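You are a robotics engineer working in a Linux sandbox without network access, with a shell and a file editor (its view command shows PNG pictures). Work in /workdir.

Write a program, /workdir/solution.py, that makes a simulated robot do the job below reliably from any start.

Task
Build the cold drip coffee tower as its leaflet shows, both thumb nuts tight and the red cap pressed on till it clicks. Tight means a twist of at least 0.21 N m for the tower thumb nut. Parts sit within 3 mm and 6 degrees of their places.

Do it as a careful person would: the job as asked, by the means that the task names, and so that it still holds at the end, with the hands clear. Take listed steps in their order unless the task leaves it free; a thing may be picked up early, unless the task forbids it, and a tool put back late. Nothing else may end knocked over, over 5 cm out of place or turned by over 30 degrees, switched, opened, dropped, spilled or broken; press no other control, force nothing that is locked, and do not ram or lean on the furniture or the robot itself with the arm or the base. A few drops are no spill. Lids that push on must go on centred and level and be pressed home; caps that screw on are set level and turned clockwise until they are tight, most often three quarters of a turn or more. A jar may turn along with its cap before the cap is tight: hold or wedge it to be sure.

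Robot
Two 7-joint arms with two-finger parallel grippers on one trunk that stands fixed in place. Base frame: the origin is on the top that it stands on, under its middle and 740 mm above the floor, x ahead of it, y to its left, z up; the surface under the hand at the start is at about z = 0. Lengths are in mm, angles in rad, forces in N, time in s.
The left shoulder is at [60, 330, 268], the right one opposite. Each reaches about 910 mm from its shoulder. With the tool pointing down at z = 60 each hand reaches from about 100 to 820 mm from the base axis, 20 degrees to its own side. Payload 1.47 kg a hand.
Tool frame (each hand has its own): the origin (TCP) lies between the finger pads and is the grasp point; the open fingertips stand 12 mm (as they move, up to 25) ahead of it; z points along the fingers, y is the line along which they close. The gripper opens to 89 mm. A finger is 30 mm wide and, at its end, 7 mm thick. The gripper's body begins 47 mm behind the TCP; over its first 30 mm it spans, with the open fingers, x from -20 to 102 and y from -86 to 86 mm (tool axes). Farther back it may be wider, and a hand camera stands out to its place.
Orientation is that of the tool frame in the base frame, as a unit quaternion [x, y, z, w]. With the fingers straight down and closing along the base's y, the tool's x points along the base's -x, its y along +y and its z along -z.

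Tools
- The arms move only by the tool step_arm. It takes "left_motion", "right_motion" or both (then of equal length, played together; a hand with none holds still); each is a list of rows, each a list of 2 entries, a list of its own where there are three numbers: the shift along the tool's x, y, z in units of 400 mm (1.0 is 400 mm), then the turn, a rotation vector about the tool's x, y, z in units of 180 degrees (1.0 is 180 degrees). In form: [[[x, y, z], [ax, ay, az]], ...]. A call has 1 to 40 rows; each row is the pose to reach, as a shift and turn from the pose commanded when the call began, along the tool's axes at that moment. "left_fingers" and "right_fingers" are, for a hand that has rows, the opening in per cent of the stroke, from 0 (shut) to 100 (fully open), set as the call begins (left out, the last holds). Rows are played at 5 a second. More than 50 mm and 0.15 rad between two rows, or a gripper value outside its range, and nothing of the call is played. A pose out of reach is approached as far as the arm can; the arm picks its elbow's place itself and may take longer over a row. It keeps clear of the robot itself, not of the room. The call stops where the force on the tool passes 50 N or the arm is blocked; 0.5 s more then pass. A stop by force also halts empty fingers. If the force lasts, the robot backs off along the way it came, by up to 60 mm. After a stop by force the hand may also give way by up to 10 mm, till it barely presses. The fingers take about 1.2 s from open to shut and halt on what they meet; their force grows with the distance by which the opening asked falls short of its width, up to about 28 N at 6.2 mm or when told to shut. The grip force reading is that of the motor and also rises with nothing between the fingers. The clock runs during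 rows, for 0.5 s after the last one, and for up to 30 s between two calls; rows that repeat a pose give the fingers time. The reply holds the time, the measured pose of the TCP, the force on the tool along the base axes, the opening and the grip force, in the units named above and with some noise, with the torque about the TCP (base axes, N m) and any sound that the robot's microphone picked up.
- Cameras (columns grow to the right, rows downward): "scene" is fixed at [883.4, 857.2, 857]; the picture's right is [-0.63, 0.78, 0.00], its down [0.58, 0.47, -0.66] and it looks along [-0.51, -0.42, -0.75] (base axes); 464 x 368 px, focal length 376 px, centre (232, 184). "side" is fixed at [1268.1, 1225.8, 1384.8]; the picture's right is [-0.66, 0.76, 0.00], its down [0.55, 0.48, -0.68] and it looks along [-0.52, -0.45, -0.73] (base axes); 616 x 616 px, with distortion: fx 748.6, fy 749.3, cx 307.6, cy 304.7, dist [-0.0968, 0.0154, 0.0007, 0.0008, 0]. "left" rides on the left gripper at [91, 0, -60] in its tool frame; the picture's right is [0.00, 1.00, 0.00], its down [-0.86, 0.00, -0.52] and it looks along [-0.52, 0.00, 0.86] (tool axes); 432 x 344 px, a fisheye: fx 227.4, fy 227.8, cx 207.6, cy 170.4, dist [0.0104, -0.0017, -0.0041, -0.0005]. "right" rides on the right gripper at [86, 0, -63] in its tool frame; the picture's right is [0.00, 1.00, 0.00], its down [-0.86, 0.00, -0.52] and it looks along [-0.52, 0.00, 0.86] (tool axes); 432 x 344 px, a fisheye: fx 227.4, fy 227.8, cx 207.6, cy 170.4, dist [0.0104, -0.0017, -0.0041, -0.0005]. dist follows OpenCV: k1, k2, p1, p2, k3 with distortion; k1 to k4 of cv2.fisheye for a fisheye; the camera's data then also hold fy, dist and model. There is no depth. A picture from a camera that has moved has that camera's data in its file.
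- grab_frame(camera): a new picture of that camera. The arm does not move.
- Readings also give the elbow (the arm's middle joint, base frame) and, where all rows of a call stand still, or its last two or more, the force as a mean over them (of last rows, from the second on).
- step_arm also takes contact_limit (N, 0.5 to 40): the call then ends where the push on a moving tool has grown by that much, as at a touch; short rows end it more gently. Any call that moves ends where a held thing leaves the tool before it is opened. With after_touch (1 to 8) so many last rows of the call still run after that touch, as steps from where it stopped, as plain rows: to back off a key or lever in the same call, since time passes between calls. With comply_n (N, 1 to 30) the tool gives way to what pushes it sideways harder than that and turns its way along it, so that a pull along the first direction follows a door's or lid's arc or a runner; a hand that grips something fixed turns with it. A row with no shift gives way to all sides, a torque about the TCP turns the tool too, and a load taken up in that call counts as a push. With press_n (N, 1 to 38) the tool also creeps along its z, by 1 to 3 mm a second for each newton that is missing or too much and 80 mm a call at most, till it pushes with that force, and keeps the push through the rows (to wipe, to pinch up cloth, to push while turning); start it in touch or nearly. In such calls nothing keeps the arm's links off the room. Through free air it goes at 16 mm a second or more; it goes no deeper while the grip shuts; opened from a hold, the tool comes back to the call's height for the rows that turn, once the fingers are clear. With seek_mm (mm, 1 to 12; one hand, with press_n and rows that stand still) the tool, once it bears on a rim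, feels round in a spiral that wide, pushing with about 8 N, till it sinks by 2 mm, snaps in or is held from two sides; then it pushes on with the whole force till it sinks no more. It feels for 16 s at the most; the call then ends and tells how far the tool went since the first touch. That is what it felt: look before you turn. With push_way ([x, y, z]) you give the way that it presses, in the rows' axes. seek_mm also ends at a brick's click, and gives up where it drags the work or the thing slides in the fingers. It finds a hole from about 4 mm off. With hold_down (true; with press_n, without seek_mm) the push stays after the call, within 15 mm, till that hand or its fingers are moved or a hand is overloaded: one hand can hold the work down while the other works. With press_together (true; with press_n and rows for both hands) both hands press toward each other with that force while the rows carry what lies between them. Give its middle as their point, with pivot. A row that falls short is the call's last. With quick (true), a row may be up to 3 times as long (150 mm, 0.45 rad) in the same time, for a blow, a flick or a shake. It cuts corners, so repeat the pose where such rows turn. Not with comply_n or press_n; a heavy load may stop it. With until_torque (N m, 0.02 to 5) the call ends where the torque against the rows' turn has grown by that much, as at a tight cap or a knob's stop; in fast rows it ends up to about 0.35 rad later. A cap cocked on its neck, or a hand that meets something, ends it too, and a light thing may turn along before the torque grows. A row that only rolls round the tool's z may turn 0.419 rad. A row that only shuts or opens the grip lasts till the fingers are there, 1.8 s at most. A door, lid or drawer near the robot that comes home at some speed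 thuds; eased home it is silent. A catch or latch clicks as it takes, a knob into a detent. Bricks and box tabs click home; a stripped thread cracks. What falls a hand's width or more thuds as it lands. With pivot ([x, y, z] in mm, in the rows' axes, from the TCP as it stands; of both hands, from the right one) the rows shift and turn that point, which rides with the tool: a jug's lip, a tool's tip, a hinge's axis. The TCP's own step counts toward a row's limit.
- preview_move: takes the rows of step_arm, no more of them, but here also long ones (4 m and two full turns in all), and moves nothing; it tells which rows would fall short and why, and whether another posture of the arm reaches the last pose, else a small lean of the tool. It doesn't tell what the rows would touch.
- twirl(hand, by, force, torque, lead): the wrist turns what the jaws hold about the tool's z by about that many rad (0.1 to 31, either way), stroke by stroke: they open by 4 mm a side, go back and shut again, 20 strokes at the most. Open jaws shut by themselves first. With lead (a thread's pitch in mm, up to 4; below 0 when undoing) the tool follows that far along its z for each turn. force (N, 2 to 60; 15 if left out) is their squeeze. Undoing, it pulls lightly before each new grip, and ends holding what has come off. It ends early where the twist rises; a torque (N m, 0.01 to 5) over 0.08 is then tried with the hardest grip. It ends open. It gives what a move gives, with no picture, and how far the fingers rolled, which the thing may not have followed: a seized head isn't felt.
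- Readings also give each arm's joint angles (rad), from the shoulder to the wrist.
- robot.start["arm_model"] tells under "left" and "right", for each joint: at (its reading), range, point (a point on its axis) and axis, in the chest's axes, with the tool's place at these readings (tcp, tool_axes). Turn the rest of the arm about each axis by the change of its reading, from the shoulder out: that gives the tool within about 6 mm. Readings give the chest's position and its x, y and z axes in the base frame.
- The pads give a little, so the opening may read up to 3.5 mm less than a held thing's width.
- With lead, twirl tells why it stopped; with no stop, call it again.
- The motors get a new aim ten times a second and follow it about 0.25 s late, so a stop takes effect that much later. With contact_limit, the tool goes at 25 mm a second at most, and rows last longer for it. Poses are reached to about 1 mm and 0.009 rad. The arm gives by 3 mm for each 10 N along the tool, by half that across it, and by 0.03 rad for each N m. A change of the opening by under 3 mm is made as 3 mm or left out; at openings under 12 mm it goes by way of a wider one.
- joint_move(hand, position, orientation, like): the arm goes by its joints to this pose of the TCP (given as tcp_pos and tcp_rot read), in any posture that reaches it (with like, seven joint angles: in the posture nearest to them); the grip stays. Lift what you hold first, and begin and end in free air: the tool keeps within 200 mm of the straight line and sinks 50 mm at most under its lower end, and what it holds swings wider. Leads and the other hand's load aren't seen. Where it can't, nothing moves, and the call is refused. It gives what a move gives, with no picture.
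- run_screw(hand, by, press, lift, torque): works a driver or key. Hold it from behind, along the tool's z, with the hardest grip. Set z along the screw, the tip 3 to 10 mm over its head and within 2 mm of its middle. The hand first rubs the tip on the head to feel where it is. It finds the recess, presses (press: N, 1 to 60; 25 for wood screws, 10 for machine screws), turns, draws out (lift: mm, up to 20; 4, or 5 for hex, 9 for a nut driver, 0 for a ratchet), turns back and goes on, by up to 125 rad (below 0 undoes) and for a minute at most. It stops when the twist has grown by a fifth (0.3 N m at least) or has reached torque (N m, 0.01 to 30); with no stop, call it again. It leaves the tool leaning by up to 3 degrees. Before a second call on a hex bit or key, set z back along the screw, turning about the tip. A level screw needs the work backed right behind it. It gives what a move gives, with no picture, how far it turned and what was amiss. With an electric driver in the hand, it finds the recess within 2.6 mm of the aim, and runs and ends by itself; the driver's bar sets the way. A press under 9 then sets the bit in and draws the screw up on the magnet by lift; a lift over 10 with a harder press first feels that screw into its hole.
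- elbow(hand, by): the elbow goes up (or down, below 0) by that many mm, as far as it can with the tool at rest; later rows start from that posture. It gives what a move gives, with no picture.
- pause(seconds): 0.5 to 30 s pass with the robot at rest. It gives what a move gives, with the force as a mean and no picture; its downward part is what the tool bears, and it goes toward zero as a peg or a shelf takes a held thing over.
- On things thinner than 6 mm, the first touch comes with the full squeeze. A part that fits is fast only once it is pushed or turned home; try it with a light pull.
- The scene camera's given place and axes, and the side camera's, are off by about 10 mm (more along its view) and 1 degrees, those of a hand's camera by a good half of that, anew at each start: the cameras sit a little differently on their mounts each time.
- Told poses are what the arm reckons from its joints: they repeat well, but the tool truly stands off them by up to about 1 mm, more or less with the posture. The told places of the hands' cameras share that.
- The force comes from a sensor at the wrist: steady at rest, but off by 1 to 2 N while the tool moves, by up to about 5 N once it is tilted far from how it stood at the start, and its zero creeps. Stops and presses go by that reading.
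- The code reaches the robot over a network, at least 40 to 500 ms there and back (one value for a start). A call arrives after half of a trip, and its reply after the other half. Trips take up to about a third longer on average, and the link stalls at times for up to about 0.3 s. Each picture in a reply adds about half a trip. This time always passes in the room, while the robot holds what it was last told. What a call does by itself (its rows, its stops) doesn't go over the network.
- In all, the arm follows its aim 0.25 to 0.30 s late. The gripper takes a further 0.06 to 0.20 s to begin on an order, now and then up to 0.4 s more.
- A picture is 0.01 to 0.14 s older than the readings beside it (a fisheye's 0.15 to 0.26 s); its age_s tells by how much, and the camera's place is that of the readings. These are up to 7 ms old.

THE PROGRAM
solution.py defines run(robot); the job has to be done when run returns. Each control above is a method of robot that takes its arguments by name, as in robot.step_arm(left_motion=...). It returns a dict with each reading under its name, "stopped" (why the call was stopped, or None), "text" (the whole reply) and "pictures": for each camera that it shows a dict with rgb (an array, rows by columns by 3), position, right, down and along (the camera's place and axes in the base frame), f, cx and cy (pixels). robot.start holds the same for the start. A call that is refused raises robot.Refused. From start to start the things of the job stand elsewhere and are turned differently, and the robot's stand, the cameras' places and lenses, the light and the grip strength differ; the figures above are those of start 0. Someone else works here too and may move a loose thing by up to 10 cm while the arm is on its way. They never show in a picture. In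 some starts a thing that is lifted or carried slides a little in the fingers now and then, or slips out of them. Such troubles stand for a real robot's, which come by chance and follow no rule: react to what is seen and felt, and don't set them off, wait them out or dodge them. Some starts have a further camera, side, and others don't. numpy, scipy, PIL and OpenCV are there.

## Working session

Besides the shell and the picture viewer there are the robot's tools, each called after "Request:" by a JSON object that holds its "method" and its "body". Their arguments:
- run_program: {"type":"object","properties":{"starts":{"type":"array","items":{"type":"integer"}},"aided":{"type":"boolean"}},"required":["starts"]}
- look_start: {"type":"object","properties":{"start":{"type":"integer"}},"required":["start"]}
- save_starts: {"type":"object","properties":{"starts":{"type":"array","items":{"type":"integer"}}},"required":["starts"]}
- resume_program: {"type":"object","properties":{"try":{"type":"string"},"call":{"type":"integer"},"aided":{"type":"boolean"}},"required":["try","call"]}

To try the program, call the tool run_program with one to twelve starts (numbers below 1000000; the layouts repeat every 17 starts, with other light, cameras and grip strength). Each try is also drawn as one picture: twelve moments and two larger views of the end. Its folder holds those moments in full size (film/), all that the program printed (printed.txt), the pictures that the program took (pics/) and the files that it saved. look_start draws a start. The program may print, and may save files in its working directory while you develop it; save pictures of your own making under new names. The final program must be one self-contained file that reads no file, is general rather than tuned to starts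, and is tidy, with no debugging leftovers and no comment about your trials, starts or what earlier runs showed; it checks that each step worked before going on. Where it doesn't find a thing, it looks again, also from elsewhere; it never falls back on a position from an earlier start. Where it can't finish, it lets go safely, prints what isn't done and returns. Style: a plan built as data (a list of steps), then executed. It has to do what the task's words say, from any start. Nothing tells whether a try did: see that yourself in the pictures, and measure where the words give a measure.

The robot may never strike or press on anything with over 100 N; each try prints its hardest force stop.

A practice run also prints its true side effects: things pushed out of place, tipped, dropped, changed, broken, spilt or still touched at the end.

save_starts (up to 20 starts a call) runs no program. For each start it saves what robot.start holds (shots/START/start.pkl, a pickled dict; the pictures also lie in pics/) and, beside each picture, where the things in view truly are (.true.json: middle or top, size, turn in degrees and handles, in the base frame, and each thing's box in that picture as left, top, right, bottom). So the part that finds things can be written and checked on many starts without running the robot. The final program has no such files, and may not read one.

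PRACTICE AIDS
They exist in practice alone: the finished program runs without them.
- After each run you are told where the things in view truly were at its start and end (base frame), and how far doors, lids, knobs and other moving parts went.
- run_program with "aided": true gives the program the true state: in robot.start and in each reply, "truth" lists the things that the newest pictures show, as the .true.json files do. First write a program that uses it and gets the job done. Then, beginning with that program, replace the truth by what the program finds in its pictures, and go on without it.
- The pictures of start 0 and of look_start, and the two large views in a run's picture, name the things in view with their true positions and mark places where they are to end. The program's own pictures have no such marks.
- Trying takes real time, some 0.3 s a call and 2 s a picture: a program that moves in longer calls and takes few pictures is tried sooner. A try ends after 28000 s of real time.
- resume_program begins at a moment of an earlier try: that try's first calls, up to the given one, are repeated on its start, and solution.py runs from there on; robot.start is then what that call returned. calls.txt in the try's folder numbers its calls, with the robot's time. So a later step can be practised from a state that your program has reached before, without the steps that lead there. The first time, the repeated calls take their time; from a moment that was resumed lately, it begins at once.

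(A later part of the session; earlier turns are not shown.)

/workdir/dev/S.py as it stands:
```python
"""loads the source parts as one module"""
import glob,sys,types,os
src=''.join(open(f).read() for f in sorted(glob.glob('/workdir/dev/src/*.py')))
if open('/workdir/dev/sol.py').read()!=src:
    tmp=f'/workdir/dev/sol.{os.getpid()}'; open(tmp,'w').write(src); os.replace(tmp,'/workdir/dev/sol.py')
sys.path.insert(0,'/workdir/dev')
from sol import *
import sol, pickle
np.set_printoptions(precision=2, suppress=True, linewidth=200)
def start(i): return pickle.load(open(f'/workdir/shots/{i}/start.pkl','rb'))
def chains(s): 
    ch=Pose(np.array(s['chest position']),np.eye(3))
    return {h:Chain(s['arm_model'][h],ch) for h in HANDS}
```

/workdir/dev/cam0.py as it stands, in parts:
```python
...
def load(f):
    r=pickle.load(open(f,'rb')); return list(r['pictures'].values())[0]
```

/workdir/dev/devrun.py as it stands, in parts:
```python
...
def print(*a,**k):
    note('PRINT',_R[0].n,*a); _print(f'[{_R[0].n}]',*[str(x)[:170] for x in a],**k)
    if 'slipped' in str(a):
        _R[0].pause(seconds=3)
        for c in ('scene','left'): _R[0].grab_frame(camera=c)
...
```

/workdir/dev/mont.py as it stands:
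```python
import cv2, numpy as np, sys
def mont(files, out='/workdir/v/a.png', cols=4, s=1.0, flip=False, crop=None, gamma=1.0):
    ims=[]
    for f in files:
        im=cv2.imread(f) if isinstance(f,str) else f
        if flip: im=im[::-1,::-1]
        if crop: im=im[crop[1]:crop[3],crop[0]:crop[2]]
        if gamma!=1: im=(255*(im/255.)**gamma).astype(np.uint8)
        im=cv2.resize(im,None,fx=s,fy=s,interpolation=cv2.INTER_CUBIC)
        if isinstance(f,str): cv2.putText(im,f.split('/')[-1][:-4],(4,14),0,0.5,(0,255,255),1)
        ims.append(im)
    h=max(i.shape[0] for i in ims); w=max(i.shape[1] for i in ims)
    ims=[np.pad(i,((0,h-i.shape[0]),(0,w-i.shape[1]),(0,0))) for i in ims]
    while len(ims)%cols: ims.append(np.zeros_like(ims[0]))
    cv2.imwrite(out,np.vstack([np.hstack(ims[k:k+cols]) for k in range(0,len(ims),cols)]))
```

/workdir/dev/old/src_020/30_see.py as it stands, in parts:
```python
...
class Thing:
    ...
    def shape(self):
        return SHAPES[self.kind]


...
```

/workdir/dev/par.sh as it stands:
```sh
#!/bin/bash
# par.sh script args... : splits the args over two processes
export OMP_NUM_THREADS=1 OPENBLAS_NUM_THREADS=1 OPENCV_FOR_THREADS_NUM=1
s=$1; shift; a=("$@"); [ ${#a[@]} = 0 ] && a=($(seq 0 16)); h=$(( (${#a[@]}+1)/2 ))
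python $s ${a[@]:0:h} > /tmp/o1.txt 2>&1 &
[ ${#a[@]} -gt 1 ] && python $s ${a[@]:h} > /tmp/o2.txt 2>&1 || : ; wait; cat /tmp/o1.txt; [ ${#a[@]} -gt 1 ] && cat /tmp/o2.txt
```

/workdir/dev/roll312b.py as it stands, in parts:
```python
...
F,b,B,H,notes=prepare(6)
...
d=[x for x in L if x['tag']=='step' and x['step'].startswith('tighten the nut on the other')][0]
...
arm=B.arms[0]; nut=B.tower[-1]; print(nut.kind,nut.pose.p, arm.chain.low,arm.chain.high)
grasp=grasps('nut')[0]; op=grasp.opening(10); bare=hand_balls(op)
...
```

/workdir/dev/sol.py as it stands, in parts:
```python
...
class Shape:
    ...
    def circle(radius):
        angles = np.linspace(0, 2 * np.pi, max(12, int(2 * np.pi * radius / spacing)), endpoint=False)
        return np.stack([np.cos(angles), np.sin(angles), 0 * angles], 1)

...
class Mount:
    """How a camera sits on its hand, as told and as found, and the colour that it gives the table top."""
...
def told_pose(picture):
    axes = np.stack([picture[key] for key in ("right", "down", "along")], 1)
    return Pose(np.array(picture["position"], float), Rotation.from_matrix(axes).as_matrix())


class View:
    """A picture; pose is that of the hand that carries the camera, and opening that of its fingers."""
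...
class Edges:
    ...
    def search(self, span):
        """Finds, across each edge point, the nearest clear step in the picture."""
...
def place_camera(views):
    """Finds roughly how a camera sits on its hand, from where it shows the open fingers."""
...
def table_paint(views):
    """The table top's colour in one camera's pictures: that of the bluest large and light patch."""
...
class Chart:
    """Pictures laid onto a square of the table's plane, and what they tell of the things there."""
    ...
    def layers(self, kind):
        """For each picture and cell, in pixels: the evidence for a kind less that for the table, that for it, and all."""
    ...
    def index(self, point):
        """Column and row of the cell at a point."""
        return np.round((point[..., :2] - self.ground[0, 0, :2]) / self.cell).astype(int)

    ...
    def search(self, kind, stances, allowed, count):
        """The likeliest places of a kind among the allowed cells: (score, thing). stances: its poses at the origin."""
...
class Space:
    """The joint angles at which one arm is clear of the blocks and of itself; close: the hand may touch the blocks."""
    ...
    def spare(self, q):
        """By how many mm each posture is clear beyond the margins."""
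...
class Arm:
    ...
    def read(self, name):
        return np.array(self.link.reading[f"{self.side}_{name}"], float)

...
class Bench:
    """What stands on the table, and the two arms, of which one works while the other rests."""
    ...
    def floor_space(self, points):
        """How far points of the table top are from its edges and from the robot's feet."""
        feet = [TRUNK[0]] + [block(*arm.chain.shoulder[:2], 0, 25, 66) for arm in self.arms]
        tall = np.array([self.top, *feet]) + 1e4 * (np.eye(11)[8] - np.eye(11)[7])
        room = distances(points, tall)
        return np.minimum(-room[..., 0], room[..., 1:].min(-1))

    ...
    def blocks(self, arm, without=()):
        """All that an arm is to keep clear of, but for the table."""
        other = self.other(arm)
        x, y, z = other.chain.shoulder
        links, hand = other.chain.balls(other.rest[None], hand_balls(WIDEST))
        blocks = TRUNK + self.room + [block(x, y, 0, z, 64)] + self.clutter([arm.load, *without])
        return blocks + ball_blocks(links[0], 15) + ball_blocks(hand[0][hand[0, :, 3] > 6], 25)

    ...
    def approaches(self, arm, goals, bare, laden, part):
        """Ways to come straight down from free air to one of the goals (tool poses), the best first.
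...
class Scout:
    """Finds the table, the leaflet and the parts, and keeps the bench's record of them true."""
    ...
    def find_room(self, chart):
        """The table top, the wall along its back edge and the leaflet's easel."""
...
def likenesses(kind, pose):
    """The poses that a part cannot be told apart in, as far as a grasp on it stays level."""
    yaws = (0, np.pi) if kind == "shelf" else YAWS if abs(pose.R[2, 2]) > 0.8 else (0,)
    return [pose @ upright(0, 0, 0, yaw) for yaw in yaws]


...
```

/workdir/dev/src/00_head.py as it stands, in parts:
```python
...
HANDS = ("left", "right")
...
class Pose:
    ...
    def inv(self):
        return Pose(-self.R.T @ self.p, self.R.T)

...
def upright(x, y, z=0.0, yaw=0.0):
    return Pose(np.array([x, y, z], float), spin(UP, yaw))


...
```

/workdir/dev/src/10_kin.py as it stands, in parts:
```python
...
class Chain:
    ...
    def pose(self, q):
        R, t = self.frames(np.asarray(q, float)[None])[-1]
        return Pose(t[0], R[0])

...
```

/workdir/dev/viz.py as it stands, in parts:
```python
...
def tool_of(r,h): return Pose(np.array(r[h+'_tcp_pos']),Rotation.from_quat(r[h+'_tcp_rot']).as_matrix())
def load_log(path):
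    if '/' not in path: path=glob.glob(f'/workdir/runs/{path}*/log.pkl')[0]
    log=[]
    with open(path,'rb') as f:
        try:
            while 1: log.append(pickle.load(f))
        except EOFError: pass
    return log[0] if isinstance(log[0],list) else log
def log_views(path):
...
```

```bash
cd /workdir; cp dev/old/final_035.py solution.py; cd dev; python - <<'EOF'
from viz import *
log=load_log('/workdir/runs/037_start312/log.pkl')
for k in list(range(355,385))+[400,420,448]:
    n,kw,r=log[k]
    if 'left_joint angles' in r and n!='grab_frame': print(k,n,np.round(r['left_joint angles'],2),np.round(r['left_tcp_pos']), np.round(kw['like'],2) if 'like' in kw else '')
EOF
```

```text
355 step_arm [ 1.36  0.77 -1.    1.88 -2.34 -0.95  1.55] [386.  68.  57.] 
357 step_arm [ 1.32  0.81 -0.95  1.9  -2.29 -0.89  1.5 ] [387.  69.  26.] 
358 step_arm [ 1.32  0.81 -0.95  1.9  -2.29 -0.89  1.5 ] [387.  69.  26.] 
360 step_arm [ 1.35  0.78 -0.98  1.89 -2.32 -0.93  1.53] [387.  69.  47.] 
361 step_arm [ 1.59  0.5  -1.84  2.28 -2.59 -1.08  1.71] [346. 305. 181.] 
362 step_arm [ 1.63  0.77 -2.62  2.51 -2.78 -1.34  1.77] [199. 405. 256.] 
363 pause [ 1.63  0.77 -2.62  2.51 -2.78 -1.34  1.77] [199. 405. 256.] 
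365 step_arm [ 1.62  0.77 -2.62  2.55 -2.76 -1.3   1.75] [199. 405. 242.] 
367 step_arm [ 1.62  0.77 -2.61  2.56 -2.76 -1.3   1.75] [199. 405. 240.] 
368 step_arm [ 1.62  0.77 -2.6   2.59 -2.75 -1.27  1.74] [198. 405. 230.] 
369 step_arm [ 1.62  0.77 -2.6   2.59 -2.75 -1.26  1.74] [198. 405. 230.] 
370 step_arm [ 1.6   0.78 -2.62  2.52 -2.76 -1.34  1.74] [198. 405. 255.] 
372 step_arm [ 1.59  0.79 -2.63  2.5  -2.77 -1.38  1.74] [198. 404. 265.] 
373 joint_move [ 1.5   0.82 -2.59  2.5  -2.74 -1.4   1.67] [199. 406. 265.] [ 1.48  0.83 -2.58  2.5  -2.73 -1.41  1.65]
374 step_arm [ 1.5   0.82 -2.59  2.5  -2.74 -1.4   1.67] [199. 406. 265.] 
375 step_arm [ 1.5   0.83 -2.58  2.54 -2.73 -1.36  1.66] [198. 405. 252.] 
377 step_arm [ 1.5   0.82 -2.54  2.6  -2.7  -1.29  1.64] [198. 405. 226.] 
378 step_arm [ 1.03  1.14 -2.44  2.66 -2.51 -1.52  2.58] [198. 405. 225.] 
379 step_arm [ 1.03  1.14 -2.44  2.66 -2.52 -1.52  2.58] [198. 405. 226.] 
380 step_arm [ 1.73  0.72 -2.63  2.58 -2.8  -1.23  1.25] [198. 405. 226.] 
381 step_arm [ 1.03  1.15 -2.44  2.66 -2.51 -1.52  2.58] [198. 405. 225.] 
382 step_arm [ 1.03  1.15 -2.44  2.66 -2.52 -1.52  2.58] [198. 405. 225.] 
383 step_arm [ 1.73  0.72 -2.64  2.59 -2.79 -1.23  1.24] [198. 405. 225.] 
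384 step_arm [ 1.03  1.14 -2.44  2.66 -2.52 -1.52  2.58] [198. 405. 226.] 
400 step_arm [ 1.04  1.14 -2.44  2.66 -2.52 -1.52  2.59] [198. 405. 225.] 
420 step_arm [ 1.05  1.13 -2.44  2.66 -2.52 -1.51  2.6 ] [198. 405. 226.] 
448 step_arm [ 1.22  0.99 -2.46  2.64 -2.58 -1.41  2.26] [198. 405. 225.] 
```

```bash
cd /workdir/dev; grep -n -B1 -A6 '"leaflet"' src/20_shapes.py | head -40; cat > roll312e.py <<'EOF'
exec(open('roll312b.py').read().split("for q in (")[0])
leaf0=B.furniture[0].pose; room0=[list(B.room[0])]
def fam(tag):
    goals=[pose@grasp.tool for pose in likenesses('nut',nut.pose)]
    ways=B.approaches(arm,goals,bare,bare,nut); d={}
    for w in ways: d.setdefault(tuple(w.top[:6].round(1).tolist()),[]).append(round(float(w.top[6]),1))
    qs=np.array([-1.063,-1.061,0.461,2.625,0.213,1.719,2.395])
    print(tag,len(ways),'set posture spare',Space(arm.chain,bare,B.blocks(arm,[nut]),close=True).spare(qs))
    for k,v in d.items(): print('    ',k,len(v),v if len(v)<7 else '')
fam('as is')
B.furniture[0].pose=upright(*(leaf0.p+[24,-24,0]),leaf0.yaw); B.room=[list(room0[0])]; B.room[0][0]+=40; fam('both')
EOF
python roll312e.py
```

```text
89-    "cap": lathe((0.2, 14.9, 10.55, 10.55, 0)),
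90:    "leaflet": Shape(boxes=[((-210, 0.48 * z - 96, z), (210, 96 - 0.2 * z, z + 26.5)) for z in np.arange(10) * 26.5]),
91-}
92-
93-BOLD_PARTS = ["base", "shelf", "shelf", "carafe", "cup", "spreader", "lid"]
94-FINE_PARTS = ["jar", "sieve", "sleeve", "sleeve", "valve", "nut", "nut", "cap"]
95-
96-# Edges of the wide-open fingers that stand out against the table in their own camera's picture.
nut [199.   405.21 203.5 ] [-2.97 -1.94 -2.97  0.05 -2.97 -1.58 -2.65] [2.97 1.98 2.97 3.06 2.97 3.03 2.65]
as is 81 set posture spare [19.86]
     (1.5, 1.5, -2.7, 2.7, 0.5, 1.9) 12 
     (1.5, 0.8, -2.6, 2.5, -2.7, -1.4) 10 
     (0.7, -0.8, -0.6, 2.5, 2.7, -1.4) 10 
     (0.4, -0.7, -0.5, 2.5, 2.8, -1.3) 10 
     (1.8, 0.7, -2.7, 2.5, -2.8, -1.3) 10 
     (0.1, -0.6, -0.3, 2.5, 2.9, -1.3) 14 
     (1.2, 1.0, -2.5, 2.5, -2.6, -1.5) 11 
     (-1.1, -0.6, 0.3, 2.5, -2.9, -1.3) 4 [-2.4, 2.6, -2.6, 2.4]
both 15 set posture spare [-2.74]
     (1.2, 1.0, -2.5, 2.5, -2.6, -1.5) 11 
     (-1.1, -0.6, 0.3, 2.5, -2.9, -1.3) 4 [-2.4, 2.6, -2.6, 2.4]
```

```bash
cd /workdir/dev; cat > roll312e.py <<'EOF'
exec(open('roll312b.py').read().split("for q in (")[0])
leaf0=B.furniture[0].pose; room0=[list(B.room[0])]
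def fam(tag):
    goals=[pose@grasp.tool for pose in likenesses('nut',nut.pose)]
    ways=B.approaches(arm,goals,bare,bare,nut); d={}
    for w in ways: d.setdefault(tuple(w.top[:2].round(1).tolist()),[]).append(round(float(w.top[6]),1))
    qs=np.array([-1.063,-1.061,0.461,2.625,0.213,1.719,2.395])
    print(tag,len(ways),'set posture spare',Space(arm.chain,bare,B.blocks(arm,[nut]),close=True).spare(qs),{k:len(v) for k,v in d.items()})
for dx,dy,da in ((8,-40,0),(12,-60,0),(16,-80,0),(20,-100,0),(30,-150,0),(50,0,0),(80,0,0),(0,0,12),(0,0,20),(30,0,12)):
    B.furniture[0].pose=upright(*(leaf0.p+[dx,dy,0]),leaf0.yaw+np.radians(da)); fam(f'leaf {dx,dy,da}')
EOF
python roll312e.py; cat src/35_find.py
```

```text
nut [199.   405.21 203.5 ] [-2.97 -1.94 -2.97  0.05 -2.97 -1.58 -2.65] [2.97 1.98 2.97 3.06 2.97 3.03 2.65]
leaf (8, -40, 0) 49 set posture spare [19.86] {(0.7, -0.8): 10, (0.4, -0.7): 10, (0.1, -0.6): 14, (-1.1, -0.6): 4, (1.2, 1.0): 11}
leaf (12, -60, 0) 38 set posture spare [19.86] {(0.4, -0.7): 10, (0.7, -0.8): 10, (0.1, -0.6): 14, (-1.1, -0.6): 4}
leaf (16, -80, 0) 28 set posture spare [19.86] {(0.4, -0.7): 10, (0.1, -0.6): 14, (-1.1, -0.6): 4}
leaf (20, -100, 0) 18 set posture spare [19.86] {(0.1, -0.6): 14, (-1.1, -0.6): 4}
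leaf (30, -150, 0) 4 set posture spare [1.82] {(-1.1, -0.6): 4}
leaf (50, 0, 0) 81 set posture spare [19.86] {(1.5, 1.5): 12, (1.5, 0.8): 10, (0.7, -0.8): 10, (0.4, -0.7): 10, (0.1, -0.6): 14, (1.2, 1.0): 11, (-1.1, -0.6): 4, (1.8, 0.7): 10}
leaf (80, 0, 0) 92 set posture spare [19.86] {(1.5, 1.5): 12, (1.5, 0.8): 10, (0.7, -0.8): 10, (0.4, -0.7): 10, (1.8, 0.7): 10, (0.1, -0.6): 14, (1.2, 1.0): 11, (-1.1, -0.6): 4, (1.0, -1.0): 11}
leaf (0, 0, 12) 81 set posture spare [19.86] {(1.5, 1.5): 12, (1.5, 0.8): 10, (0.7, -0.8): 10, (0.4, -0.7): 10, (1.8, 0.7): 10, (0.1, -0.6): 14, (1.2, 1.0): 11, (-1.1, -0.6): 4}
leaf (0, 0, 20) 92 set posture spare [19.86] {(1.5, 1.5): 12, (1.5, 0.8): 10, (1.8, 0.7): 10, (0.7, -0.8): 10, (0.4, -0.7): 10, (0.1, -0.6): 14, (1.2, 1.0): 11, (-1.1, -0.6): 4, (1.0, -1.0): 11}
leaf (30, 0, 12) 92 set posture spare [19.86] {(1.5, 1.5): 12, (1.5, 0.8): 10, (0.7, -0.8): 10, (0.4, -0.7): 10, (1.8, 0.7): 10, (0.1, -0.6): 14, (1.2, 1.0): 11, (-1.1, -0.6): 4, (1.0, -1.0): 11}
# ---------------------------------------------------------------- finding things on the table

# Lightness, warmth and greenness (logarithms, against the table top nearby): their means and their spreads.
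WOOD = [((-0.75, 0.72, -0.065), (0.17, 0.14, 0.03))]
BRASS = [((-0.35, 0.72, 0.13), (0.22, 0.1, 0.025))]
MIRRORED_TABLE = ((-0.45, 0, 0), (0.1, 0.03, 0.012))
COLOURS = {
    "table": [((-0.02, 0, 0), (0.09, 0.022, 0.01))],
    "leaflet": [((0.1, 0.33, 0), (0.2, 0.06, 0.02))],
    "base": WOOD,
    "shelf": WOOD,
    "carafe": [((-0.7, 0.85, -0.06), (0.15, 0.3, 0.05)), ((-0.77, 1.22, 0.16), (0.1, 0.12, 0.05))],
    "cup": [((-0.05, 0.23, -0.01), (0.33, 0.04, 0.012))],
    "sieve": [((-0.05, 0.17, -0.02), (0.12, 0.03, 0.01)), MIRRORED_TABLE],
    "spreader": [((-1.0, 0.16, -0.02), (0.15, 0.09, 0.015))],
    "sleeve": BRASS,
    "nut": BRASS,
    "jar": [((-0.23, 0.03, 0.05), (0.16, 0.06, 0.015))],
    "valve": BRASS,
    "lid": [((-0.15, 0.82, 0.06), (0.08, 0.06, 0.02))],
    "cap": [((-0.58, 0.96, -0.38), (0.18, 0.2, 0.06))],
}
ANY_COLOUR = 0.25


def log_colours(rgb):
    r, g, b = np.moveaxis(np.log(cv2.GaussianBlur(rgb, (0, 0), 0.7) + 12), 2, 0)
    return np.stack([(r + g + b) / 3, r - b, g - (r + b) / 2], 2)


def off_hue(colours, paint):
    return np.hypot(colours[..., 1] - paint[1], 2 * (colours[..., 2] - paint[2]))


def table_paint(views):
    """The table top's colour in one camera's pictures: that of the bluest large and light patch."""
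    colours = np.vstack([log_colours(view.rgb)[::3, ::3].reshape(-1, 3) for view in views])
    colours = colours[colours[:, 0] > np.percentile(colours[:, 0], 90) - 0.6]
    paint = np.median(colours[colours[:, 1] < np.percentile(colours[:, 1], 6)], 0)
    for _ in range(6):
        paint = colours[off_hue(colours, paint) < 0.05].mean(0)
    return paint


def against_table(view):
    """A picture's colours less that of the table top nearby, which takes out light, shade and colour cast."""
    colours, paint = log_colours(view.rgb), view.mount.paint
    alike = (off_hue(colours, paint) < 0.07) & (colours[..., 0] > paint[0] - 0.8)
    alike = cv2.erode(alike.astype(np.float32), np.ones((3, 3)))[..., None]
    sums = cv2.GaussianBlur(np.dstack([colours * alike, alike]), (0, 0), 20)
    return (colours - (sums[..., :3] + 0.01 * paint) / (sums[..., 3:] + 0.01)).astype(np.float32)


def likelihood(colours, kind):
    total = 0
    for mean, spread in COLOURS[kind]:
        covariance = np.diag(np.square(spread)) + 0.28 ** 2 * np.outer(mean, mean)
        whiten = np.linalg.cholesky(np.linalg.inv(2 * covariance)).T
        off = cv2.transform(colours, np.column_stack([whiten, -whiten @ mean]))
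        total += np.exp(-cv2.transform(off ** 2, np.ones((1, 3)))) / np.float32(np.linalg.det(2 * np.pi * covariance) ** 0.5)
    return total


@functools.cache
def pieces(kind):
    """Sets of points whose convex hulls make up a shape."""
    ring = np.array([heading(a) for a in np.arange(13) * np.pi / 6])
    found = [np.array(list(itertools.product(*zip(*box)))) for box in SHAPES[kind].boxes]
    for x, z0, z1, bore, radius in SHAPES[kind].tubes:
        rings = np.array([[x, 0, z] + r * ring for z in (z0, z1) for r in (bore, radius)])
        see_through = kind == "shelf" and not x
        found += [rings[:, k:k + 2].reshape(-1, 3) for k in range(12)] if see_through else [np.vstack(rings[1::2])]
    return found


def spot_under(thing):
    return thing.pose(np.vstack(pieces(thing.kind))).mean(0) * FLAT


class Chart:
    """Pictures laid onto a square of the table's plane, and what they tell of the things there."""

    def __init__(self, views, centre, reach, cell):
        steps = np.arange(-reach, reach, cell)
        self.views, self.cell = views, cell
        self.ground = np.stack([*np.meshgrid(centre[0] + steps, centre[1] + steps), np.zeros((len(steps),) * 2)], 2)
        self.weights, self.colours = [], []
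        for view in views:
            pixels, eye = view.project(self.ground), view.camera.p
            seen = view.inside(pixels)
            seen[seen] = ~view.hidden(self.ground[seen], [])
            self.colours.append(cv2.remap(against_table(view), np.float32(pixels), None, cv2.INTER_LINEAR))
            self.weights.append(np.float32(seen * eye[2] * (cell * view.lens["f"]) ** 2
                                           / np.linalg.norm(self.ground - eye, axis=2) ** 3))
        self.table = [likelihood(colours, "table") for colours in self.colours]
        self.bare = np.any([(weight > 0.003 * cell ** 2) & (table > 4 * ANY_COLOUR)
                            for weight, table in zip(self.weights, self.table)], 0)

    def layers(self, kind):
        """For each picture and cell, in pixels: the evidence for a kind less that for the table, that for it, and all."""
        layers = []
        for colours, table, weight in zip(self.colours, self.table, self.weights):
            own = likelihood(colours, kind)
            share = weight / (own + table + ANY_COLOUR)
            layers.append(cv2.merge([(own - table) * share, own * share, weight]))
        return layers

    def index(self, point):
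        """Column and row of the cell at a point."""
        return np.round((point[..., :2] - self.ground[0, 0, :2]) / self.cell).astype(int)

    def shadow(self, view, thing, border):
        """The cells that a thing hides in a picture, as a mask, and the mask's first column and row."""
        eye, parts = view.camera.p, pieces(thing.kind)
        corners = thing.pose(np.vstack(parts))
        cast = eye + (corners - eye) * (eye[2] / np.maximum(eye[2] - corners[:, 2:], 0.3 * eye[2]))
        low = self.index(cast.min(0)) - border
        size = self.index(cast.max(0)) + border + 1 - low
        fine = np.zeros(3 * size[::-1], np.uint8)
        cast = np.int32(3 * ((cast[:, :2] - self.ground[0, 0, :2]) / self.cell - low) + 1.5)
        for points in np.split(cast, np.cumsum([len(part) for part in parts])[:-1]):
            cv2.fillConvexPoly(fine, cv2.convexHull(points), 255)
        return cv2.resize(fine, tuple(size), interpolation=cv2.INTER_AREA) / np.float32(255), low

    def explain(self, thing):
        """Takes what a known thing hides out of further searches."""
        for view, weight in zip(self.views, self.weights):
            mask, low = self.shadow(view, thing, 2)
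            weight *= 1 - window(cv2.dilate(mask, np.ones((3, 3))), -low, weight.shape)

    def match(self, thing, layers, span):
        """Slides a thing's outline over the pictures; gives its best score (1 at most) and its pose there."""
        slide, rim = round(span / self.cell), max(3, round(10 / self.cell))
        sums = np.zeros((4, 2 * slide + 1, 2 * slide + 1), np.float32)
        for view, layer in zip(self.views, layers):
            if window(layer, self.index(thing.pose.p) - slide, sums.shape[1:])[..., 2].any():
                mask, low = self.shadow(view, thing, rim + 1)
                ring = cv2.dilate(mask, np.ones((2 * rim + 1,) * 2)) - cv2.dilate(mask, np.ones((3, 3)))
                gain, own, weight = cv2.split(window(layer, low - slide, np.add(mask.shape, 2 * slide)))
                sums += [cv2.matchTemplate(*pair, cv2.TM_CCORR)
                         for pair in ((gain, mask), (weight, mask), (own, ring), (weight, ring))]
        gain, area, spill, around = sums
        score = gain / np.maximum(area + 15, 0.6 * area.max()) - spill / (around + 1)
        best = np.unravel_index(score.argmax(), score.shape)
        return score[best], thing.pose.shifted(self.cell * np.array([best[1] - slide, best[0] - slide, 0]))

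    def search(self, kind, stances, allowed, count):
        """The likeliest places of a kind among the allowed cells: (score, thing). stances: its poses at the origin."""
        layers = self.layers(kind)
        size = np.ptp(stances[0](np.vstack(pieces(kind))), axis=0)[:2].mean()
        _, own, weight = cv2.split(sum(layers))
        own = own / (weight + 0.002 * self.cell ** 2) * allowed * cv2.dilate(np.float32(~self.bare), np.ones((3, 3)))
        near, far = (cv2.GaussianBlur(own, (0, 0), share * size / self.cell) for share in (0.25, 0.7))
        heat, span = near - far, 15 + 0.4 * size
        found = []
        while len(found) < count and heat.max() > 0.02:
            seed = self.ground[np.unravel_index(heat.argmax(), heat.shape)]
            score, pose = max((self.match(Thing(kind, stance.shifted(seed)), layers, span) for stance in stances),
                              key=lambda trial: trial[0])
            for place in (seed, pose.p):
                heat[np.linalg.norm(self.ground - place, axis=2) < 10 + 0.6 * size] = 0
            found.append((score, Thing(kind, pose)))
        return found


def window(image, low, shape):
    """A part of an image from a column and row on, with zeros where it reaches beyond the image."""
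    shift = np.float32([[1, 0, -low[0]], [0, 1, -low[1]]])
    return cv2.warpAffine(image, shift, (int(shape[1]), int(shape[0])), flags=cv2.INTER_NEAREST)


SIDE_TILTS = dict.fromkeys(["carafe", "spreader", "sleeve", "nut", "jar", "lid", "cap"], np.pi / 2) | {
    "cup": 1.38, "sieve": 1.8, "valve": 1.71}
FLAT_PARTS = ("spreader", "nut", "lid", "cap")


def resting(kind, tilt, yaw):
    """The pose of a part that rests on the table at the origin, its axis tilted toward yaw."""
    axes = spin(heading(np.pi / 2), tilt)
    points = np.vstack(pieces(kind)) @ axes.T
    middle = (points.min(0) + points.max(0)) / 2
    return upright(0, 0, 0, yaw) @ Pose(-middle * FLAT - min(points[:, 2].min(), 0) * UP, axes)


def stances(kind, fallen=False):
    """Sets of poses at the origin in which a thing may be found: upright and, after a fall, on its side or head."""
    if kind not in SIDE_TILTS:
        return [[upright(0, 0, 0, yaw) for yaw in np.arange(15) * np.pi / 15]]
    if not fallen:
        return [[ORIGIN]]
    sideways = [resting(kind, SIDE_TILTS[kind], yaw) for yaw in np.arange(36) * np.pi / 18]
    return [[ORIGIN], sideways] + [[resting(kind, np.pi, 0)]] * (kind in FLAT_PARTS)
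```

```bash
cd /workdir/dev; ls -la ../runs/*/log.pkl | awk '{print $9, int($5/1e6)}' | sed 's#../runs/##;s#/log.pkl##' | tr '\n' ';'; echo; cat viz.py; sed -n 1,75p src/30_see.py; cat sv4.py | head -40
```

```text
005_start14 40;006_start13 3;007_start13 10;008_start13 11;009_start13 22;010_start13 9;011_start13 30;014_start13 14;014_start14 7;015_start13 14;015_start14 9;015_start30 14;016_start14 14;016_start30 12;017_start102 7;017_start103 7;017_start104 7;017_start105 7;017_start106 7;017_start107 7;017_start108 7;017_start109 7;017_start110 7;018_start111 7;018_start112 7;018_start113 7;018_start114 7;018_start115 7;018_start116 7;018_start117 7;018_start118 7;019_start119 8;020_start119 33;020_start122 15;021_start118 2;022_start118 2;024_start153 4;025_start153 21;026_start105 33;029_start189 14;029_start194 25;029_start200 7;030_start206 40;033_start233 35;037_start312 50;
from S import *
import glob
from mont import mont
def show(edges,k=4,pad=10,box=None,gamma=0.75,label=''):
    if not isinstance(edges,list): edges=[edges]
    v=edges[0].view; P=np.vstack([e.pixels() for e in edges])
    lo=np.maximum(P.min(0)-pad,0).astype(int); hi=np.minimum(P.max(0)+pad,v.size).astype(int)
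    if box: k=min(box/(hi-lo))
    im=(255*(v.rgb[lo[1]:hi[1],lo[0]:hi[0],::-1]/255)**gamma).astype(np.uint8); im=cv2.resize(im,None,fx=k,fy=k,interpolation=cv2.INTER_CUBIC)
    for e in edges:
        for p,o in zip(e.pixels(),e.sorts): cv2.circle(im,tuple((((p-lo+.5)*k-.5)*16).astype(int)),16,[(255,0,255),(0,255,0),(0,0,255)][o],-1,cv2.LINE_AA,4)
    cv2.putText(im,label,(3,14),0,0.5,(0,255,255))
    return im
def truth_things(T):
    return [Thing(t['name'].split()[-1],upright(*t['centre'][:2],t['foot_top_z'][0],np.radians(t['yaw']))) for t in T if 'leaflet' not in t['name']]
def tool_of(r,h): return Pose(np.array(r[h+'_tcp_pos']),Rotation.from_quat(r[h+'_tcp_rot']).as_matrix())
def load_log(path):
    if '/' not in path: path=glob.glob(f'/workdir/runs/{path}*/log.pkl')[0]
    log=[]
    with open(path,'rb') as f:
        try:
            while 1: log.append(pickle.load(f))
        except EOFError: pass
    return log[0] if isinstance(log[0],list) else log
def log_views(path):
    log=load_log(path); out=[]; last=None; s=log[0][2]; M={h:Mount(*[tool_of(s,h).inv()@told_pose(s['pictures'][h])]*2) for h in HANDS}
    for h in HANDS: M[h].home=M[h].pose
    for k,(n,kw,r) in enumerate(log):
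        if 'left_tcp_pos' in r: last=r
        if n=='grab_frame' and kw['camera'] in HANDS:
            h=kw['camera']
            v=View(r['pictures'][h],M[h],tool_of(last,h),last[h+'_opening']); v.tool=v.pose; v.hand=h; v.truth=r.get('truth'); v.k=k; v.reading=last; out.append(v)
    return out,M,log
def survey(i):
    """views (hand + fixed) and true things of survey run i (0..16)"""
    n=102+i; V,M,log=log_views(glob.glob(f'/workdir/runs/01[78]_start{n}/log.pkl')[0])
    for nme,kw,r in log:
        if nme=='grab_frame' and kw['camera'] not in HANDS:
            p=r['pictures'][kw['camera']]; v=View(p,Mount(*[told_pose(p)]*2)); v.hand=kw['camera']; v.truth=r['truth']; V.append(v)
    T={}
    for nme,kw,r in log:
        for t in r.get('truth',[]): T.setdefault((t['name'],round(t['centre'][0]/25),round(t['centre'][1]/25)) if t['name'] in('tower shelf','brass post sleeve','tower thumb nut') else t['name'],t)
    U=[]
    for t in T.values():
        if not any(u['name']==t['name'] and np.linalg.norm(np.subtract(u['centre'],t['centre']))<10 for u in U): U.append(t)
    leaf=[t for t in U if 'leaflet' in t['name']]
    return V,truth_things(U),(leaf[0] if leaf else None),log
# ---------------------------------------------------------------- pictures and edge fitting

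@dataclass(eq=False)
class Thing:
    kind: str
    pose: Pose
    shape: Shape = None

    def __post_init__(self):
        self.shape = self.shape or SHAPES[self.kind]


@dataclass(eq=False)
class Mount:
    """How a camera sits on its hand, as told and as found, and the colour that it gives the table top."""
    told: Pose
    pose: Pose
    paint: np.ndarray = None


def told_pose(picture):
    axes = np.stack([picture[key] for key in ("right", "down", "along")], 1)
    return Pose(np.array(picture["position"], float), Rotation.from_matrix(axes).as_matrix())


class View:
    """A picture; pose is that of the hand that carries the camera, and opening that of its fingers."""

    def __init__(self, picture, mount, pose=ORIGIN, opening=None):
        self.mount, self.pose, self.opening = mount, pose, opening
        self.lens = {key: value for key, value in picture.items() if key != "rgb"}
        self.rgb = np.asarray(picture["rgb"], np.float32)
        self.size = np.array(self.rgb.shape[1::-1])
        mix = np.array([[0.33, 1.1, 0.7], [0.45, -1.1, 0.7], [0.22, 0.0, -1.4]], np.float32)
        self.tones = cv2.GaussianBlur(self.rgb @ mix / np.percentile(self.rgb, 70), (0, 0), 0.6)

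    @property
    def camera(self):
        return self.pose @ self.mount.pose

    def project(self, points):
        x, y, z = np.moveaxis(self.camera.inv()(points), -1, 0)
        lens, k = self.lens, self.lens.get("dist", np.zeros(5))
        if lens.get("model") == "fisheye":
            r = np.hypot(x, y) + 1e-9
            theta = np.arctan2(r, z)
            scale = theta * np.polyval([*k[3::-1], 1], theta ** 2) / r
            u, v = x * scale, y * scale
            wild = theta > 1.06
        else:
            x, y = x / np.maximum(z, 1), y / np.maximum(z, 1)
            r2 = x ** 2 + y ** 2
            scale = np.polyval([k[4], k[1], k[0], 1], r2)
            u = x * scale + 2 * k[2] * x * y + k[3] * (r2 + 2 * x ** 2)
            v = y * scale + 2 * k[3] * x * y + k[2] * (r2 + 2 * y ** 2)
            wild = r2 > 2.5
        return np.stack([lens["f"] * u + lens["cx"] + 1e4 * wild, lens.get("fy", lens["f"]) * v + lens["cy"]], -1)

    def inside(self, pixels, border=2):
        return ((pixels >= border) & (pixels <= self.size - 1 - border)).all(-1)

    def hidden(self, points, things):
        eye = self.camera.p
        solids = [(thing.shape, thing.pose) for thing in things]
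        if self.opening is not None:
            solids.append((hand_shape(self.opening), self.pose))
        hidden = np.zeros(len(points), bool)
        for shape, pose in solids:
            back = pose.inv()
            hidden |= blocked(shape, back(points), back(eye))
        return hidden


def sample(image, pixels, smooth=cv2.INTER_LINEAR):
    flat = pixels.reshape(-1, 2).astype(np.float32)
from sv2 import *
NEW=[((-0.05, 0.17, -0.02), (0.12, 0.03, 0.01)),((-0.45,0,0),(0.1,0.03,0.012))]; OLD=NEW[:1]
for path in sorted(glob.glob('/workdir/runs/0[23][0189]_start*/looks.pkl')):
    run=path.split('/')[-2]
    if run[:3] not in sys.argv[1:]: continue
    try: L,G=groups(run,0,9999)
    except Exception as e: print(run,e); continue
    d=L[0]; B=bench_of(d,run); V=[v for g in G for v in g if v.k<=d['n']]; V2=[v for g in G for v in g]
    true=[np.array(t['centre'],float) for v in V2 for t in v.truth if 'sieve' in t['name']][0]
    ch=Chart(V,B.top[:2],770,3.5)
    for t in B.tower+B.furniture+[t for t in B.loose if t.kind in BOLD_PARTS+['jar']]: ch.explain(t)
    al=B.floor_space(ch.ground)>0; out=[]
    for C in (OLD,NEW):
        COLOURS['sieve']=C; tr=ch.search('sieve',[ORIGIN],al,6); ok=[np.linalg.norm((t.pose.p-true)[:2])<15 for s,t in tr]
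        out.append(f"rank {ok.index(True) if any(ok) else None} {max([s for (s,t),o in zip(tr,ok) if o],default=-1):.2f}/{max([s for (s,t),o in zip(tr,ok) if not o],default=-1):.2f} err {min(np.linalg.norm((t.pose.p-true)[:2]) for s,t in tr):.1f}")
    print(run,' || '.join(out),flush=True)
```

```bash
cd /workdir/dev; cat > leaf.py <<'EOF'
from viz import *
def views_of(run):
    V,M,log=log_views(f'/workdir/runs/{run}/log.pkl'); V=V[:8]
    for h in HANDS:
        W=[v for v in V if v.hand==h]; M[h].paint=table_paint(W); place_camera(W)
    return V,log
class R0:
    def __init__(s,st): s.start=st
def room(run,noise=0,seed=0):
    V,log=views_of(run); B=Bench(R0(log[0][2])); S=Scout(B)
    ch=Chart([v for v in V if v.hand=='left']+[v for v in V if v.hand=='right'],(300,300),1000,8); S.find_room(ch); return V,log,B,ch
if __name__=='__main__':
  for run in sys.argv[1:]:
    V,log,B,ch=room(run); n=int(run.split('start')[1]); lay=pickle.load(open(f'/workdir/dev/lay/{n%17}.pkl','rb'))
    along=np.arctan2(B.top[3],B.top[2]); easels=[upright(0,0,0,along+s) for s in np.radians(np.arange(-21,22,3))]
    m=ch.match; seeds=[]
    def mm(t,l,s): seeds.append(tuple(t.pose.p[:2].tolist())); return m(t,l,s)
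    ch.match=mm
    tr=ch.search('leaflet',easels,B.floor_space(ch.ground)>0,3)
    print(run,np.round(lay['leaflet'][0][:2]),[f'{sd} -> {s:.2f} {t.pose.p[:2]} {np.degrees(t.pose.yaw):.0f}' for sd,(s,t) in zip(dict.fromkeys(seeds),tr)])
EOF
./par.sh leaf.py 037_start312 033_start233 030_start206 029_start200 029_start194 029_start189 026_start105 025_start153 020_start119 020_start122 2>&1 | cut -c1-250
```

```text
037_start312 [-40. 630.] ['(-68.0, 604.0) -> 0.62 [-44. 628.] 101', '(-140.0, 860.0) -> 0.47 [-60. 684.] 104', '(-36.0, 356.0) -> 0.42 [-12. 492.] 101']
033_start233 [-140.  500.] ['(-172.0, 492.0) -> 0.53 [-140.  484.] 81', '(-204.0, 740.0) -> 0.38 [-132.  564.] 81', '(-156.0, -412.0) -> 0.08 [  -4. -476.] 81']
030_start206 [ 30. 660.] ['(-36.0, 700.0) -> 0.76 [ 44. 652.] 99', '(-100.0, 940.0) -> 0.32 [ 12. 764.] 102', '(28.0, 404.0) -> 0.25 [ 60. 508.] 96']
029_start200 [ 50. 670.] ['(-36.0, 748.0) -> 0.72 [ 44. 660.] 92', '(-68.0, 996.0) -> 0.34 [ 36. 820.] 92', '(20.0, 412.0) -> 0.31 [ 44. 516.] 83']
029_start194 [330. 610.] ['(308.0, 668.0) -> 0.82 [324. 596.] 54', '(428.0, 892.0) -> 0.35 [372. 716.] 66', '(76.0, 548.0) -> 0.27 [244. 500.] 51']
029_start189 [ 30. 660.] ['(-36.0, 692.0) -> 0.77 [ 44. 652.] 102', '(-100.0, 932.0) -> 0.32 [ 20. 756.] 102', '(-20.0, 412.0) -> 0.35 [ 60. 500.] 96']
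026_start105 [430. 660.] ['(436.0, 772.0) -> 0.75 [412. 652.] 45', '(556.0, 996.0) -> 0.36 [564. 820.] 54', '(180.0, 756.0) -> 0.35 [356. 604.] 42']
025_start153 [ 20. 690.] ['(-52.0, 748.0) -> 0.69 [ 12. 668.] 81', '(-76.0, 996.0) -> 0.33 [ 36. 820.] 81', '(-52.0, 428.0) -> 0.24 [ 20. 500.] 90']
020_start119 [ 20. 690.] ['(-52.0, 732.0) -> 0.69 [ 12. 668.] 81', '(-76.0, 980.0) -> 0.34 [ 28. 804.] 84', '(-76.0, 436.0) -> 0.26 [ 20. 492.] 93']
020_start122 [430. 660.] ['(428.0, 772.0) -> 0.74 [412. 652.] 42', '(548.0, 996.0) -> 0.34 [556. 820.] 60', '(172.0, 732.0) -> 0.30 [348. 596.] 42']
```

```bash
cd /workdir/dev; cat > leaf2.py <<'EOF'
from leaf import *
ims=[]
for run in sys.argv[1:]:
    V,log,B,ch=room(run); L=ch.layers('leaflet'); _,own,w=cv2.split(sum(L)); allowed=B.floor_space(ch.ground)>0
    own=own/(w+0.002*64)*allowed*cv2.dilate(np.float32(~ch.bare),np.ones((3,3))); size=306
    heat=cv2.GaussianBlur(own,(0,0),.25*size/8)-cv2.GaussianBlur(own,(0,0),.7*size/8)
    for im in (own,heat/heat.max()):
        im=cv2.cvtColor(np.uint8(255*np.clip(im,0,1)),cv2.COLOR_GRAY2BGR); im=cv2.resize(im,None,fx=3,fy=3,interpolation=cv2.INTER_NEAREST)
        P=B.furniture[0].pose(np.array([[-210,-96,0],[210,-96,0],[210,96,0],[-210,96,0]])); cv2.polylines(im,[np.int32(ch.index(P)*3)],True,(0,255,0)); cv2.circle(im,tuple(int(x) for x in ch.index(np.array([60,330,0]))*3),24,(0,0,255))
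        ims.append(im[250:750,120:480])
    print(run,heat.max(),[m.paint for m in (V[0].mount,V[-1].mount)])
top=np.hstack(ims); row=np.hstack([cv2.resize(np.uint8(v.rgb[...,::-1]),(top.shape[1]//4,top.shape[1]//5)) for v in room(sys.argv[1])[0][4:]])
cv2.imwrite('/tmp/leaf.png',np.vstack([top[:,:row.shape[1]],row]))
EOF
python leaf2.py 037_start312 030_start206
```

```text
037_start312 0.5170132 [array([ 5.01, -0.24,  0.03], dtype=float32), array([ 4.95, -0.21,  0.02], dtype=float32)]
030_start206 0.50376046 [array([ 5.02, -0.17,  0.03], dtype=float32), array([ 4.95,  0.07, -0.01], dtype=float32)]
```

View /tmp/leaf.png

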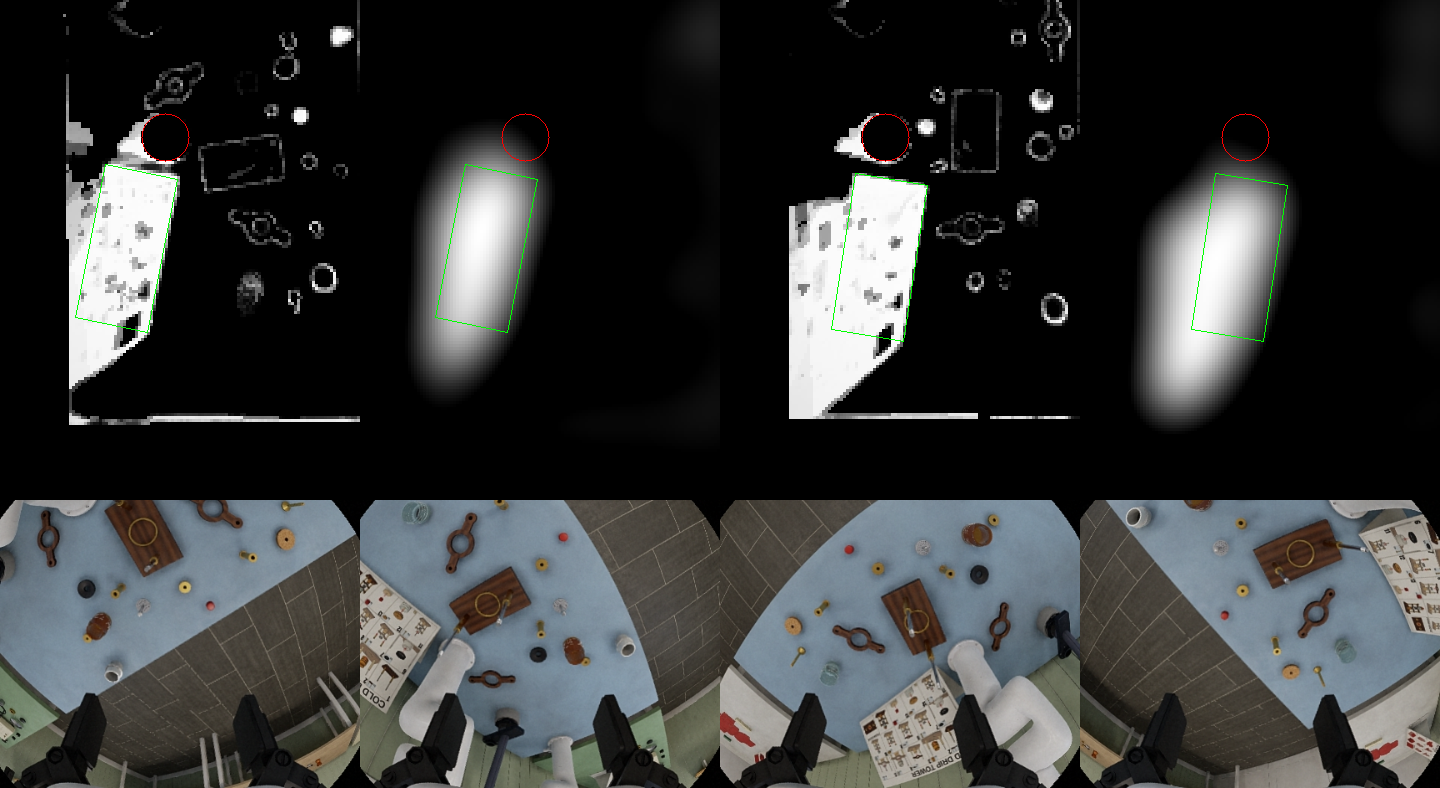

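```bash
cd /workdir/dev; cat > leaf3.py <<'EOF'
from leaf import *
V0,M,log=log_views('/workdir/runs/037_start312/log.pkl'); V0=V0[:8]
for seed in map(int,sys.argv[1:]):
    R=np.random.default_rng(seed); s=log[0][2]; M={h:Mount(*[tool_of(s,h).inv()@told_pose(s['pictures'][h])]*2) for h in HANDS}; V=[]
    for v in V0:
        w=View({**v.lens,'rgb':np.clip(v.rgb+R.normal(size=v.rgb.shape)*1.5,0,255)},M[v.hand],v.pose,v.opening); w.hand=v.hand; V.append(w)
    for h in HANDS:
        W=[v for v in V if v.hand==h]; M[h].paint=table_paint(W); place_camera(W)
    B=Bench(R0(s)); S=Scout(B); ch=Chart(V[4:]+V[:4],(300,300),1000,8); se=ch.search; out=[]
    ch.search=lambda *a:(out.extend(se(*a)),out)[1]
    S.find_room(ch); print(seed,np.round(B.top[:6],2)[[0,1,2,4,5]],[f'{s:.2f} {t.pose.p[:2]} {np.degrees(t.pose.yaw):.0f}' for s,t in out],flush=True)
EOF
./par.sh leaf3.py $(seq 0 23) | cut -c1-200
```

```text
0 [192.18 360.17   0.01 729.57 398.55] ['0.61 [-44. 628.] 101', '0.47 [-60. 684.] 104', '0.44 [-12. 492.] 101']
1 [191.51 360.01   0.01 729.61 398.34] ['0.62 [-36. 628.] 101', '0.47 [-60. 684.] 104', '0.44 [-12. 492.] 101']
2 [191.3  360.17   0.01 729.45 398.56] ['0.62 [-44. 628.] 101', '0.47 [-60. 684.] 104', '0.44 [-12. 492.] 101']
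3 [193.18 359.98   0.01 729.51 397.09] ['0.62 [-36. 628.] 101', '0.47 [-60. 684.] 104', '0.44 [-12. 492.] 101']
4 [191.94 360.12   0.01 729.51 398.78] ['0.62 [-44. 628.] 101', '0.47 [-60. 684.] 104', '0.44 [-12. 492.] 101']
5 [191.3  360.01   0.01 729.61 398.56] ['0.62 [-44. 628.] 101', '0.47 [-60. 684.] 104', '0.44 [-12. 492.] 101']
6 [192.18 360.35   0.01 729.39 398.55] ['0.62 [-44. 628.] 101', '0.47 [-60. 684.] 104', '0.44 [-12. 492.] 101']
7 [193.18 359.98   0.01 729.51 397.09] ['0.62 [-44. 628.] 101', '0.47 [-60. 684.] 104', '0.44 [-12. 492.] 101']
8 [191.11 360.01   0.01 729.67 398.49] ['0.61 [-36. 628.] 101', '0.47 [-60. 684.] 104', '0.43 [-12. 492.] 101']
9 [191.4  360.01   0.01 729.58 398.59] ['0.62 [-44. 628.] 101', '0.47 [-60. 684.] 104', '0.43 [-12. 492.] 101']
10 [191.3  360.01   0.01 729.61 398.56] ['0.62 [-44. 628.] 101', '0.47 [-60. 684.] 104', '0.44 [-12. 492.] 101']
11 [191.3  360.01   0.01 729.61 398.56] ['0.62 [-44. 628.] 101', '0.47 [-60. 684.] 104', '0.44 [-12. 492.] 101']
12 [191.3  360.01   0.01 729.61 398.56] ['0.62 [-44. 628.] 101', '0.47 [-60. 684.] 104', '0.44 [-12. 492.] 101']
13 [191.11 360.01   0.01 729.67 398.49] ['0.61 [-36. 628.] 101', '0.47 [-60. 684.] 104', '0.43 [-12. 492.] 101']
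14 [193.74 360.09   0.01 729.55 396.83] ['0.62 [-44. 628.] 101', '0.47 [-60. 684.] 104', '0.43 [-12. 492.] 101']
15 [191.3  360.01   0.01 729.61 398.56] ['0.61 [-36. 628.] 101', '0.47 [-60. 684.] 104', '0.43 [-12. 492.] 101']
16 [193.18 359.98   0.01 729.51 397.09] ['0.62 [-44. 628.] 101', '0.47 [-60. 684.] 104', '0.43 [-12. 492.] 101']
17 [191.4  360.01   0.01 729.58 398.59] ['0.61 [-44. 628.] 101', '0.47 [-60. 684.] 104', '0.44 [-12. 492.] 101']
18 [193.19 360.15   0.01 729.34 397.09] ['0.62 [-44. 628.] 101', '0.47 [-60. 684.] 104', '0.44 [-12. 492.] 101']
19 [191.51 360.01   0.01 729.61 398.34] ['0.61 [-36. 628.] 101', '0.47 [-60. 684.] 104', '0.44 [-12. 492.] 101']
20 [191.11 360.01   0.01 729.67 398.49] ['0.61 [-36. 628.] 101', '0.47 [-60. 684.] 104', '0.44 [-12. 492.] 101']
21 [191.3  360.01   0.01 729.61 398.56] ['0.61 [-36. 628.] 101', '0.47 [-60. 684.] 104', '0.44 [-12. 492.] 101']
22 [191.3  360.01   0.01 729.61 398.56] ['0.62 [-36. 628.] 101', '0.47 [-60. 684.] 104', '0.44 [-12. 492.] 101']
23 [191.3  360.01   0.01 729.28 398.56] ['0.62 [-44. 628.] 101', '0.47 [-60. 684.] 104', '0.44 [-12. 492.] 101']
```

```bash
cd /workdir; for d in runs/035_start3* runs/037* runs/041*; do echo -n "$d: "; awk '/grab_frame/{n++} n==8&&!t{t=$2;next} t{print $2-t; exit}' $d/calls.txt; done | tr '\n' ' '; cat > dev/probe_s.py <<'EOF'
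import pickle
def run(robot):
    pickle.dump(robot.start,open('start.pkl','wb')); print(list(robot.start)[:12])
EOF
cp dev/probe_s.py solution.py
```

```text
runs/035_start312: 28.6 runs/035_start313: 30.9 runs/035_start314: 28.5 runs/035_start315: 28.2 runs/035_start316: 29.5 runs/035_start317: 30.5 runs/035_start318: 29.4 runs/035_start319: 29 runs/035_start320: 28.5 runs/035_start321: 29.4 runs/035_start322: 28.9 runs/035_start323: 29.4 runs/037_start312: 9.3 runs/041_start312: 8.6 
```

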